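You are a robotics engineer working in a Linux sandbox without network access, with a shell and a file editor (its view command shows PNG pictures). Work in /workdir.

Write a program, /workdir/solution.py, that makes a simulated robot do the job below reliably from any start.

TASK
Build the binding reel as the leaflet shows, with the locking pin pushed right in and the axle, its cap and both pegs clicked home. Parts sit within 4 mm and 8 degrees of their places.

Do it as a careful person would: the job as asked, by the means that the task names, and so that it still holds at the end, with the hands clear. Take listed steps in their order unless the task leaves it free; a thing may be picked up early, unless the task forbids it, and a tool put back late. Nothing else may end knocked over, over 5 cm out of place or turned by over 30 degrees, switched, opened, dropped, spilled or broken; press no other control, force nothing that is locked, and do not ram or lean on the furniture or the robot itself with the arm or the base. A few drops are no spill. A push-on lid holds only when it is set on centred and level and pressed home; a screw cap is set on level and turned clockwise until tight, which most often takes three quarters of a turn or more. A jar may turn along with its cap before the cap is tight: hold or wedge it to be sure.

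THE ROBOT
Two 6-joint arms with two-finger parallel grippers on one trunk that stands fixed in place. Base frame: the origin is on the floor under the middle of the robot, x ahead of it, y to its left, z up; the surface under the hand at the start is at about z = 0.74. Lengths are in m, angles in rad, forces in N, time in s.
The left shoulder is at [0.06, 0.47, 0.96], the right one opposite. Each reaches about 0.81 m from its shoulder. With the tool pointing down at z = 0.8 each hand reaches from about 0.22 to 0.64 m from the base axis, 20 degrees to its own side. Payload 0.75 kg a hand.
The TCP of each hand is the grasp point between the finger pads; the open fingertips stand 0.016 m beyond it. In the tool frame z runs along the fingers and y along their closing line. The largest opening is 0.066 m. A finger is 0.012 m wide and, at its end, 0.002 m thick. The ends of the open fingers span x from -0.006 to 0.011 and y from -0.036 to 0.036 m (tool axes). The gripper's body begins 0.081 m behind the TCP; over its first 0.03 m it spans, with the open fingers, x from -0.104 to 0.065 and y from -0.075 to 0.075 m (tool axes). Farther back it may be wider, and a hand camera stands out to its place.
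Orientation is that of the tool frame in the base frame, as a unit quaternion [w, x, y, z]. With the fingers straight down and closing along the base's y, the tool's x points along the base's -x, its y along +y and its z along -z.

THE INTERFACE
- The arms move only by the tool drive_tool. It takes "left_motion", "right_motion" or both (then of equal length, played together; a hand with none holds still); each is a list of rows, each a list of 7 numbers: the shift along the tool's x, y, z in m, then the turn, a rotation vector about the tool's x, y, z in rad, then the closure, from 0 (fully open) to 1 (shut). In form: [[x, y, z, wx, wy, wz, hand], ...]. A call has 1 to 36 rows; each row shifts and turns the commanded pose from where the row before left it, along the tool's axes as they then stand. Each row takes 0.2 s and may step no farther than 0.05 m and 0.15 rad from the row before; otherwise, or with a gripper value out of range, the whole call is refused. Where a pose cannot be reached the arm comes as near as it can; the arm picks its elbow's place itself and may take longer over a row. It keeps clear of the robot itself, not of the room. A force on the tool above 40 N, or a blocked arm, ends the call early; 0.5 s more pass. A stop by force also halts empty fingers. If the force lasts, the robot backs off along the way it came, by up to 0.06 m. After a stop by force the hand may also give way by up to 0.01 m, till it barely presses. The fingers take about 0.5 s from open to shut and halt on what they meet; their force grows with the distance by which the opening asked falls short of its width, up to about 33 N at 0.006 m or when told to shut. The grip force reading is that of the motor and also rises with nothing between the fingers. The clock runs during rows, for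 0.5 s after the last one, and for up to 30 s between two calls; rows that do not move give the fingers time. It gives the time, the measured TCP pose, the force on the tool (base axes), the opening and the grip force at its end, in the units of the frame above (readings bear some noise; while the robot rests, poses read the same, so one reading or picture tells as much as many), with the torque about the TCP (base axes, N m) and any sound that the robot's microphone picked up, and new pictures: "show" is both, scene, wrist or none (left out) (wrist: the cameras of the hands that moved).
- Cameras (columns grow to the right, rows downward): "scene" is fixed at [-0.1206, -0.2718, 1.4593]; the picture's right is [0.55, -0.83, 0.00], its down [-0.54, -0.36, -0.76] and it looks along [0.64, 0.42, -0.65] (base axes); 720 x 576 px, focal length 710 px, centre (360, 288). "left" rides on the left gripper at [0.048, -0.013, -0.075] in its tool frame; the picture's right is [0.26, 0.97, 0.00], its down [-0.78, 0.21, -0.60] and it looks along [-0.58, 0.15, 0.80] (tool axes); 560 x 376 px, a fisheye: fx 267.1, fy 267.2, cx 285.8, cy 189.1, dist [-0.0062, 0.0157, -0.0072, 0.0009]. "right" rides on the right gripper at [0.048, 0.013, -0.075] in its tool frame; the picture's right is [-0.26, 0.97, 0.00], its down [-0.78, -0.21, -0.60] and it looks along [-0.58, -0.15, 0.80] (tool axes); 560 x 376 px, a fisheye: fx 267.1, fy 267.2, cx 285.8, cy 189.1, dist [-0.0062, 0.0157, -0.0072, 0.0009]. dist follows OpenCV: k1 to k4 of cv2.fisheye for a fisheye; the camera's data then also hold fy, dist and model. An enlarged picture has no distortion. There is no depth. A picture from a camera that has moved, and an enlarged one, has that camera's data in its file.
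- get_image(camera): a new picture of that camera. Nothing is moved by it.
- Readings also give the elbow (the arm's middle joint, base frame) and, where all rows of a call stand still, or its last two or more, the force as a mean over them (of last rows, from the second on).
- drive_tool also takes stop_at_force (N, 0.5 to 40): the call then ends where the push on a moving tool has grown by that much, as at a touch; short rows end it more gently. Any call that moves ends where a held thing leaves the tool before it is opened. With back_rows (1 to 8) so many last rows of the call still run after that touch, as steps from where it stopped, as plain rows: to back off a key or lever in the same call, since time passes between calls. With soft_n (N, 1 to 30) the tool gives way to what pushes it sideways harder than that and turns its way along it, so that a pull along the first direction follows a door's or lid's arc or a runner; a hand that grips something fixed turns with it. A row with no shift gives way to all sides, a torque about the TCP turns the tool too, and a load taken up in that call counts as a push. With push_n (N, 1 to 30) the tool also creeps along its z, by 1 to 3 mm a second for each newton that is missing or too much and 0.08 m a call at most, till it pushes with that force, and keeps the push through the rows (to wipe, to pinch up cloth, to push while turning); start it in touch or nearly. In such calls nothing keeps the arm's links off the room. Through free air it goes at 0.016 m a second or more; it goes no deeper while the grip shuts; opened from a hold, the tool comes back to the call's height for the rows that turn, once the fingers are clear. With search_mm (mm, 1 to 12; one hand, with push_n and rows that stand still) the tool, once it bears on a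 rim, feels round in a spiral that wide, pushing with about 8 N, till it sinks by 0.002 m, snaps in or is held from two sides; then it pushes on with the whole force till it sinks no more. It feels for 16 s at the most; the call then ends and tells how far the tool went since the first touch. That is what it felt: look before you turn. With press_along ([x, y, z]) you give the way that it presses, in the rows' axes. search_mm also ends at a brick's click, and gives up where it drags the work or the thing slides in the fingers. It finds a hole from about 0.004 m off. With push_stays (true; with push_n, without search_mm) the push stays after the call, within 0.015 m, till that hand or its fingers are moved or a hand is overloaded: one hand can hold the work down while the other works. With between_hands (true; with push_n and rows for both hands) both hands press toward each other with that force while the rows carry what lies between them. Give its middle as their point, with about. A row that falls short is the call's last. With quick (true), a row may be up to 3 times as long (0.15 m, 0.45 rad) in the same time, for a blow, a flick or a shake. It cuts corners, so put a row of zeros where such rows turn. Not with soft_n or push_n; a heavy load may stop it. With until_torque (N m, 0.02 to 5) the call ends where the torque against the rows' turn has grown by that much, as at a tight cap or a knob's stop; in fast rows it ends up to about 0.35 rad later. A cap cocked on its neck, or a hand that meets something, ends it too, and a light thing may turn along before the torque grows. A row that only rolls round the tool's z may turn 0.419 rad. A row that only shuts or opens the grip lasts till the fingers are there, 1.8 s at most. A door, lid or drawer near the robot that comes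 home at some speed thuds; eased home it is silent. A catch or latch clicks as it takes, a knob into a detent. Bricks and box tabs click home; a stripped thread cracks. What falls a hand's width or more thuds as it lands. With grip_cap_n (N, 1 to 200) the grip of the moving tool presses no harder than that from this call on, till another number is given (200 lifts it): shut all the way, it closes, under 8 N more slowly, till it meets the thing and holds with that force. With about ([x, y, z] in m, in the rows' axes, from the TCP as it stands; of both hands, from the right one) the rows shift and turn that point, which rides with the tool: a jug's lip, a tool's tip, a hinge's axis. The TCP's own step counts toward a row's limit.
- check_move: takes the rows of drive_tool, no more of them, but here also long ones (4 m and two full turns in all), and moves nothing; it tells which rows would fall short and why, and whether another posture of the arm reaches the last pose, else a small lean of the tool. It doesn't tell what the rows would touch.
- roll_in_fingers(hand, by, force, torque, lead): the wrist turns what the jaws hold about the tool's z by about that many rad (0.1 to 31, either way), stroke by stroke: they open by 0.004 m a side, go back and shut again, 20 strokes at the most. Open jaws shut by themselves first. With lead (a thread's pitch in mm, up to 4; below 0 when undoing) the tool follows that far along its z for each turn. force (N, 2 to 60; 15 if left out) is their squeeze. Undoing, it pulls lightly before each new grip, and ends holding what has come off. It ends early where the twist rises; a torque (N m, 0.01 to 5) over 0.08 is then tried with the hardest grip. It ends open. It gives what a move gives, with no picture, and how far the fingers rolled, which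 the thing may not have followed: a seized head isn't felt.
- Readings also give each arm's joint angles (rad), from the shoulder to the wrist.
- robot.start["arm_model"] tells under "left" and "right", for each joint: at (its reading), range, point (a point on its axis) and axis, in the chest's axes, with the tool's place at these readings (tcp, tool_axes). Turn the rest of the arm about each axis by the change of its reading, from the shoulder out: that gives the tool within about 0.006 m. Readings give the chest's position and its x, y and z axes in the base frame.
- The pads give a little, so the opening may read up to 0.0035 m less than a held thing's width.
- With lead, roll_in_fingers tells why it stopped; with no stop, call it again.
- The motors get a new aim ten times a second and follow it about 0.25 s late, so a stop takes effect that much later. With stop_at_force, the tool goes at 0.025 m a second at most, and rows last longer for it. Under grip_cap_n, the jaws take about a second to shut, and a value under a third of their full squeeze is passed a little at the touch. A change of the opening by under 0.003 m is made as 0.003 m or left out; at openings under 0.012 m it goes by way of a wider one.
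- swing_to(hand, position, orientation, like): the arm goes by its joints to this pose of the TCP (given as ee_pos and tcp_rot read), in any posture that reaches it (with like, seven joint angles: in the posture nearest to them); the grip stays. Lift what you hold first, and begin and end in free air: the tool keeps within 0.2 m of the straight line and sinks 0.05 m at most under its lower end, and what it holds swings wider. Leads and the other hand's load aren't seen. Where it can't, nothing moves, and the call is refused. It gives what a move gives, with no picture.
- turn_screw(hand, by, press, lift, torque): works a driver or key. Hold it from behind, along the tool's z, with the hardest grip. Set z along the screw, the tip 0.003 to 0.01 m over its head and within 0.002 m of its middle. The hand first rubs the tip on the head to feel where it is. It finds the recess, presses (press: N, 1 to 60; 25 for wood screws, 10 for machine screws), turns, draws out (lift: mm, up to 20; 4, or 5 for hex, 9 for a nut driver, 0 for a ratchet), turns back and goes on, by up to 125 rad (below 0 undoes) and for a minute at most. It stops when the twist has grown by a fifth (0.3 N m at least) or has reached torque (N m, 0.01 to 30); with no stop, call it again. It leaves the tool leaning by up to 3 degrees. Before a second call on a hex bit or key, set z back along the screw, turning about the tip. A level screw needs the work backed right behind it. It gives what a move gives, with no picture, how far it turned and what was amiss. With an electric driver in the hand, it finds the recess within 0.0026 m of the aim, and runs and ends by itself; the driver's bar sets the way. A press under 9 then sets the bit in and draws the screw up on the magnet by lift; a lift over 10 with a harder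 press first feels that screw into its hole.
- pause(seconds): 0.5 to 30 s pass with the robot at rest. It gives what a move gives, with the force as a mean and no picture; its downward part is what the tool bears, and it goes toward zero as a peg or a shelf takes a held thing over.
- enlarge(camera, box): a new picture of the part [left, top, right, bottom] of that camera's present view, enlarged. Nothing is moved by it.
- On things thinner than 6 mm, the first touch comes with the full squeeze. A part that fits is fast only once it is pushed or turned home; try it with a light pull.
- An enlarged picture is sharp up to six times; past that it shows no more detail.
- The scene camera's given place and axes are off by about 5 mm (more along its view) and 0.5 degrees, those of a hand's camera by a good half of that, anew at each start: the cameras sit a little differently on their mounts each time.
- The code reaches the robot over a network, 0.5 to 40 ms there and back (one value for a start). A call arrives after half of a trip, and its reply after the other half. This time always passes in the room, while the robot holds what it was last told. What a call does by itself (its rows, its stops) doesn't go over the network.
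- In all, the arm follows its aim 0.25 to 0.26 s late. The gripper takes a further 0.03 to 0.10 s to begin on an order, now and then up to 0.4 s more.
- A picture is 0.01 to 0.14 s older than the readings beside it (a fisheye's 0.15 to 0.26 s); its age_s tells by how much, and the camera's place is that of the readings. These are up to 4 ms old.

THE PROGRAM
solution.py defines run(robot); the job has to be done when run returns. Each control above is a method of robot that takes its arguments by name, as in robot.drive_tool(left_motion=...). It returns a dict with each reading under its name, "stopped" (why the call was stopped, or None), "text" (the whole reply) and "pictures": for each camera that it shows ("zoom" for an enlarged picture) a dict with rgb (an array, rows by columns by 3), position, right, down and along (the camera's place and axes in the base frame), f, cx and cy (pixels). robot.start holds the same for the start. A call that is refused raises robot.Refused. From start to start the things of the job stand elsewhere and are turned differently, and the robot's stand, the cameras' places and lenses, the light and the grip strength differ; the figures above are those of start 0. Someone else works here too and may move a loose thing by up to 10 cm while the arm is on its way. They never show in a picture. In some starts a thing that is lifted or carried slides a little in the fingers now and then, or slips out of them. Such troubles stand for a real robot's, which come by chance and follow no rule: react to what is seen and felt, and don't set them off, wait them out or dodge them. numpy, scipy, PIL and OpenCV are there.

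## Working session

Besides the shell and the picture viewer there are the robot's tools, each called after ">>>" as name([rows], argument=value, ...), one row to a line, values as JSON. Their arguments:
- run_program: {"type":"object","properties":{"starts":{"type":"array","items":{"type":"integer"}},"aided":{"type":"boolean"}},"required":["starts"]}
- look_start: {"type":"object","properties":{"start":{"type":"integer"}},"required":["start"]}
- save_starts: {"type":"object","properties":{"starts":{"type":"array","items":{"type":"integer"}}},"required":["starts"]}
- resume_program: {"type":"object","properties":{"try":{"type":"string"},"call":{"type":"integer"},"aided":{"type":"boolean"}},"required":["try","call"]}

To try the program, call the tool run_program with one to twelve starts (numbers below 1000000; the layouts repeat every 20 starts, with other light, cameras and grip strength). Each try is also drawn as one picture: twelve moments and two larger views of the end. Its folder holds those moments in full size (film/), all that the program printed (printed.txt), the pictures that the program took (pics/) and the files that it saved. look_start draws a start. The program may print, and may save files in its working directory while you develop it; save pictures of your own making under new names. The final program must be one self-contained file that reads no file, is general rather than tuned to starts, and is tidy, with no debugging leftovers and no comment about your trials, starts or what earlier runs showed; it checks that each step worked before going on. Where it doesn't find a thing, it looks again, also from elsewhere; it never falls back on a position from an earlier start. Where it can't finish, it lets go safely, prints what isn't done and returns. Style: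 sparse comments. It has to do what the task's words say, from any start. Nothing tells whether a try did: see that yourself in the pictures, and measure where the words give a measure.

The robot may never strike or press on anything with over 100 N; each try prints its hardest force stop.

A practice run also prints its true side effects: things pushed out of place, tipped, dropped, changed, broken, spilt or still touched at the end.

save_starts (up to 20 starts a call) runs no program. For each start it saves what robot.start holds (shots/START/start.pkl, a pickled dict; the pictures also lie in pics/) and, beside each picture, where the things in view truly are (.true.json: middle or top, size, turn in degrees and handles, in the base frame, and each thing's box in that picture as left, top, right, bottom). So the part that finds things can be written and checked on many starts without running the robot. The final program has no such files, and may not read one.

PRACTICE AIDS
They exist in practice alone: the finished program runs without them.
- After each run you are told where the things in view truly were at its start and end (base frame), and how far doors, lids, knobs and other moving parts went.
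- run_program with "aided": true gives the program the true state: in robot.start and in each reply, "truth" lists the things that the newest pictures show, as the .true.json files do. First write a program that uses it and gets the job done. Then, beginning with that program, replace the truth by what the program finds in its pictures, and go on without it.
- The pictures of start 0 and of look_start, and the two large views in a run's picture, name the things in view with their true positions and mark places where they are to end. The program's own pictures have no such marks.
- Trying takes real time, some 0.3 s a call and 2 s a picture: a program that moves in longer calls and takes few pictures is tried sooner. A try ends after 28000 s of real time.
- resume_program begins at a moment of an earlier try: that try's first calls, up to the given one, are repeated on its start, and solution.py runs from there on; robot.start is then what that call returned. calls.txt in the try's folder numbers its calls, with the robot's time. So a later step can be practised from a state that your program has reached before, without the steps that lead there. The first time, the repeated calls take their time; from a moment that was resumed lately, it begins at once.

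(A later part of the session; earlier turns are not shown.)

View /workdir/tmp/a.png

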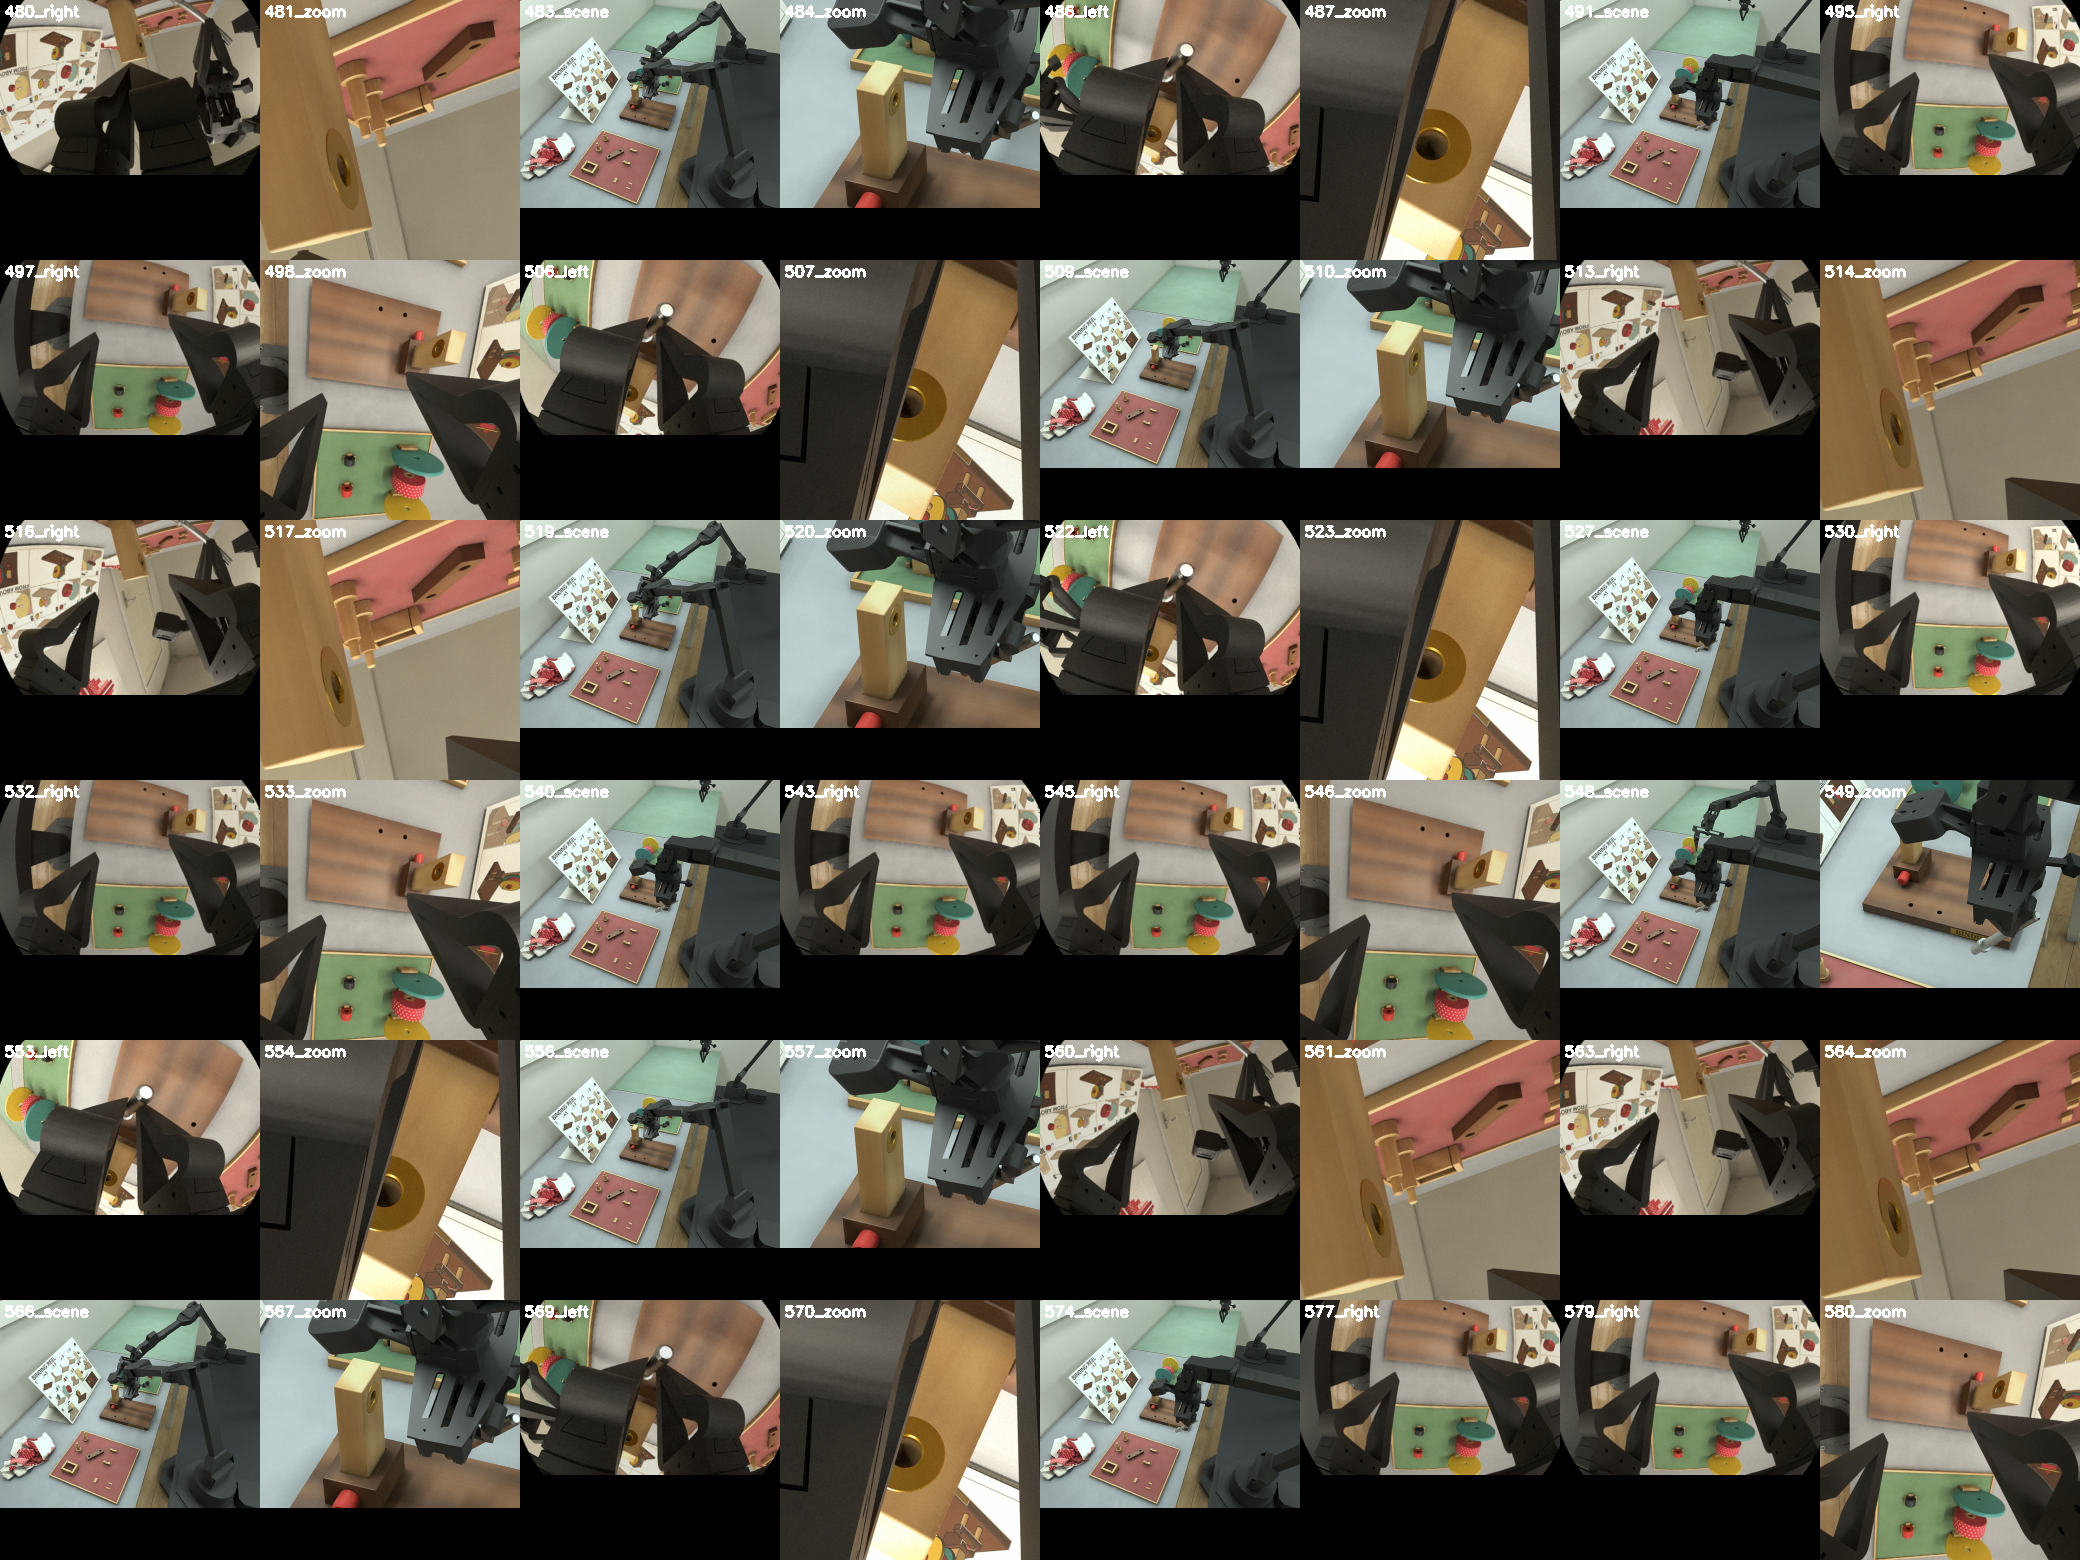

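View /workdir/tmp/b.png

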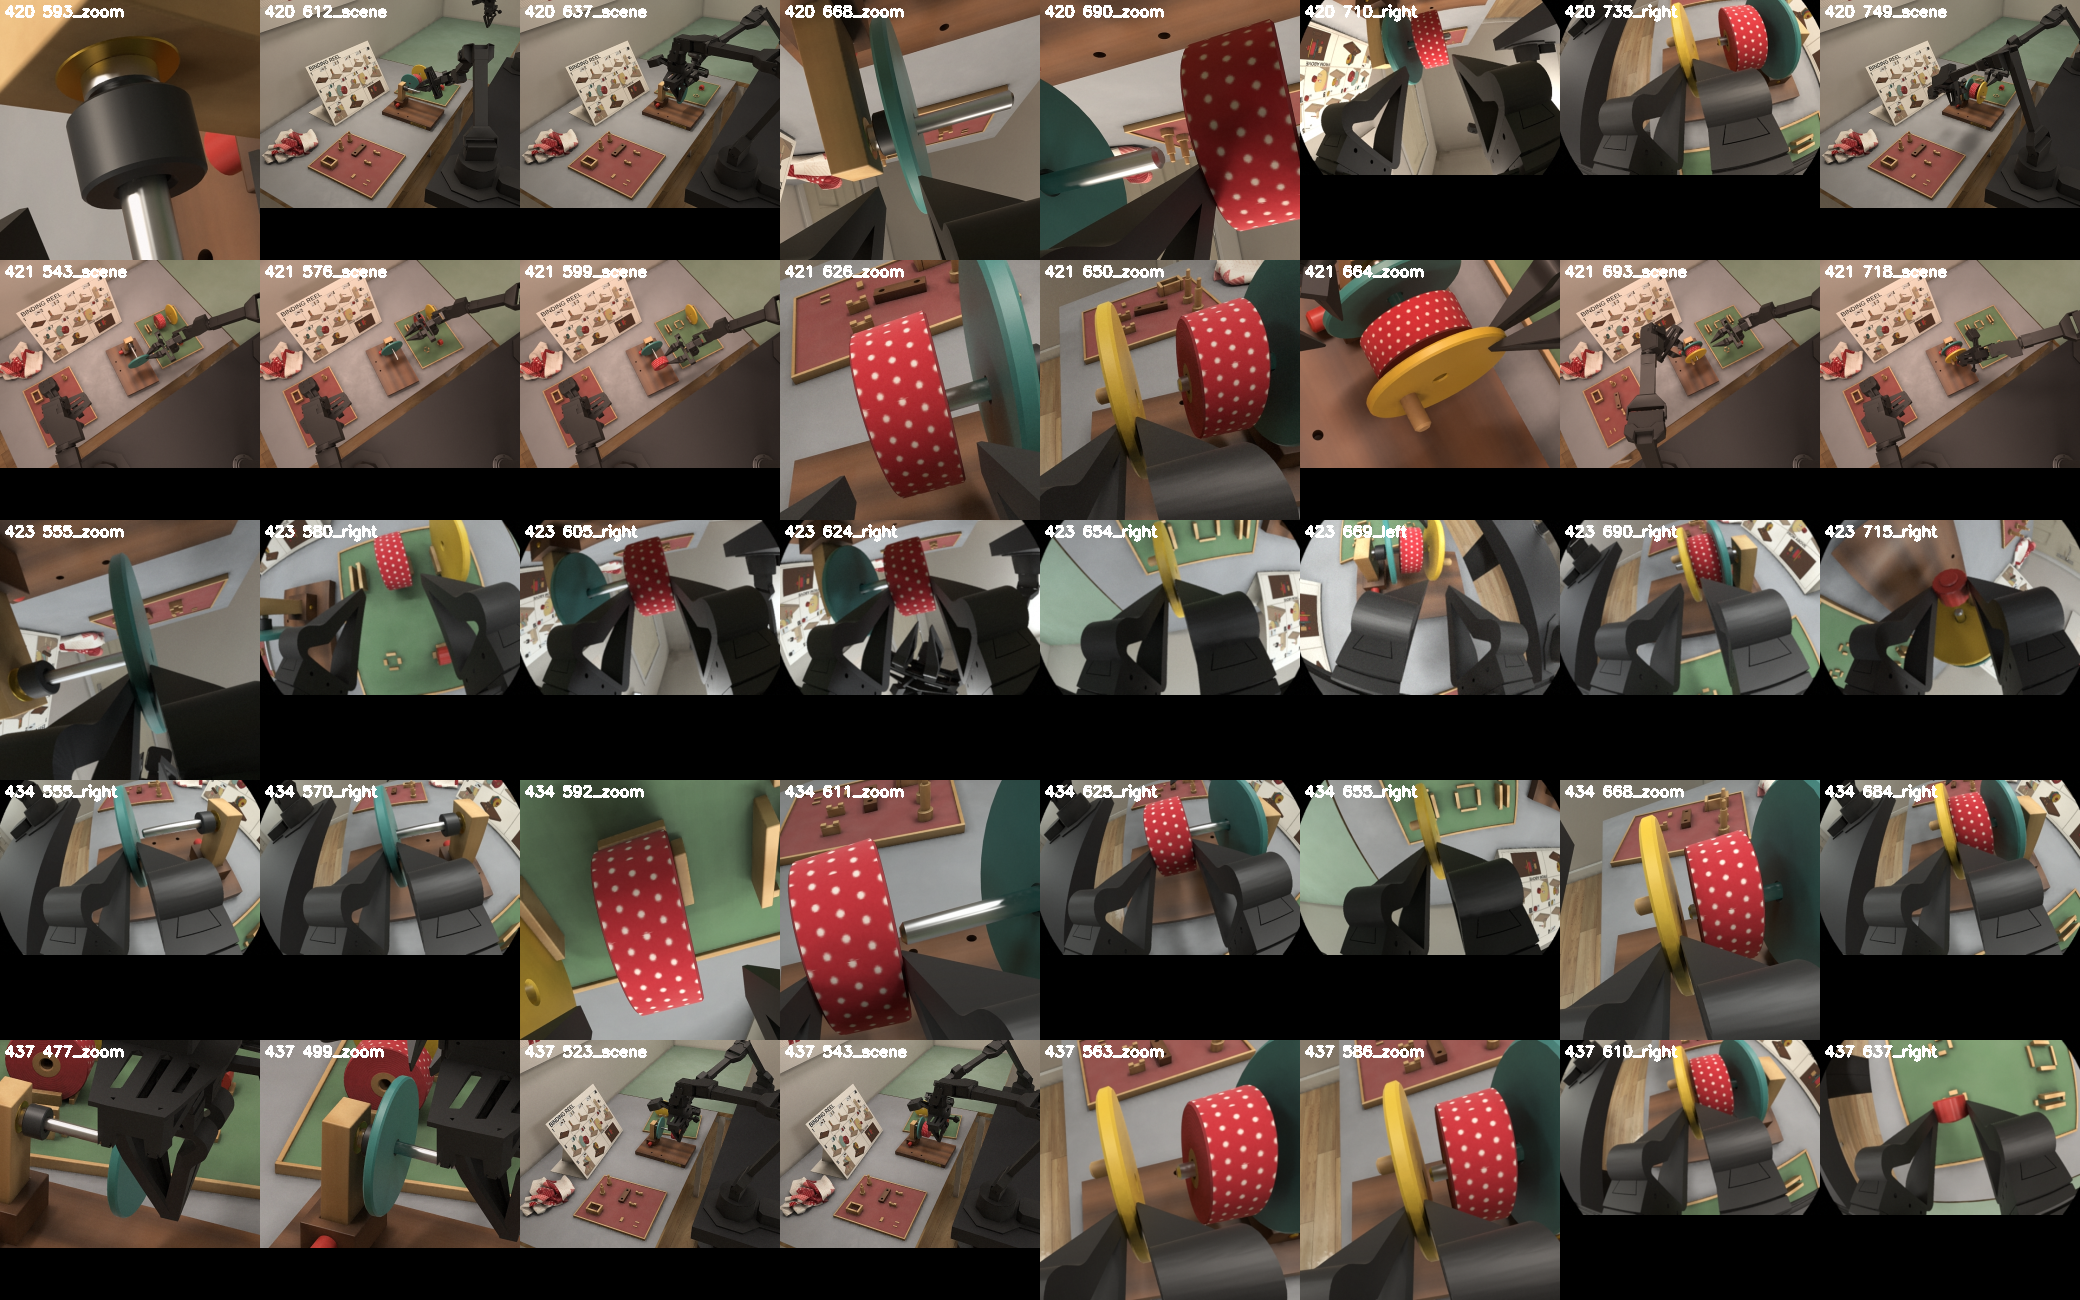

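```bash
cd /workdir && for s in 420 421 422 423 424 425 426 428 434 437; do echo $s $(stat -c %y runs/056_start$s/film.png | cut -c12-19) $(ls -tr runs/056_start$s/pics/*.png | sed -n '1p;$p' | xargs stat -c %y | cut -c12-19) $(stat -c %w runs/056_start$s | cut -c12-19); done; grep -n "def take_stock" -A9 src/job.py; python3 - <<'E'
import cv2,numpy as np,glob
fs=[f for f in sorted(glob.glob('runs/056_start421/pics/*.png')) if 505<=int(f.split('/')[-1][:3])<=575 and 'zoom' in f][-10:]
ims=[cv2.resize(cv2.imread(f),(240,240)) for f in fs]
while len(ims)<10: ims.append(ims[0]*0)
cv2.imwrite('tmp/b.png',np.vstack([np.hstack(ims[:5]),np.hstack(ims[5:])]))
E
```

```text
420 00:00:00 00:00:00 00:00:00 06:27:55
421 00:00:00 00:00:00 00:00:00 06:28:27
422 00:00:00 00:00:00 00:00:00 06:27:20
423 00:00:00 00:00:00 00:00:00 06:27:53
424 00:00:00 00:00:00 00:00:00 06:27:19
425 00:00:00 00:00:00 00:00:00 06:27:20
426 00:00:00 00:00:00 00:00:00 06:28:27
428 00:00:00 00:00:00 00:00:00 06:27:52
434 00:00:00 00:00:00 00:00:00 06:27:20
437 00:00:00 00:00:00 00:00:00 06:27:57
337:    def take_stock(self, name):
338-        """Look afresh at the base, at what it carries and at the part whose turn it is."""
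339-        self.search("base", self.spot("base")[0])
340-        built = self.world.family("base")
341-        self.world.shake(*built)
342-        self.eyes.look("scene", built, [self.spot("base")])
343-        if self.world.parent[name] in (None, *OWNER):
344-            self.lose(name)
345-
346-    def next_step(self, name, count, pushes):
```

View /workdir/tmp/b.png

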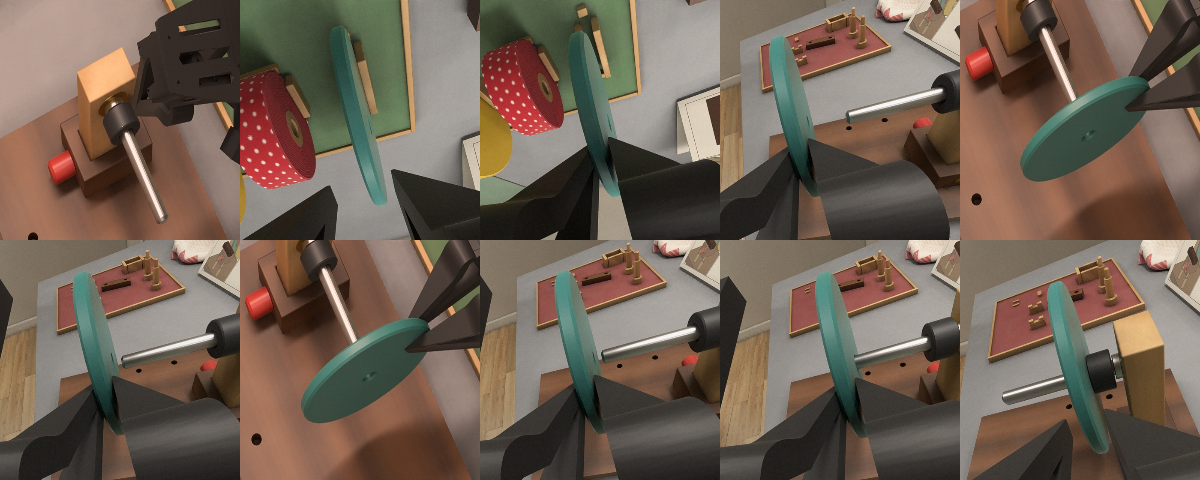

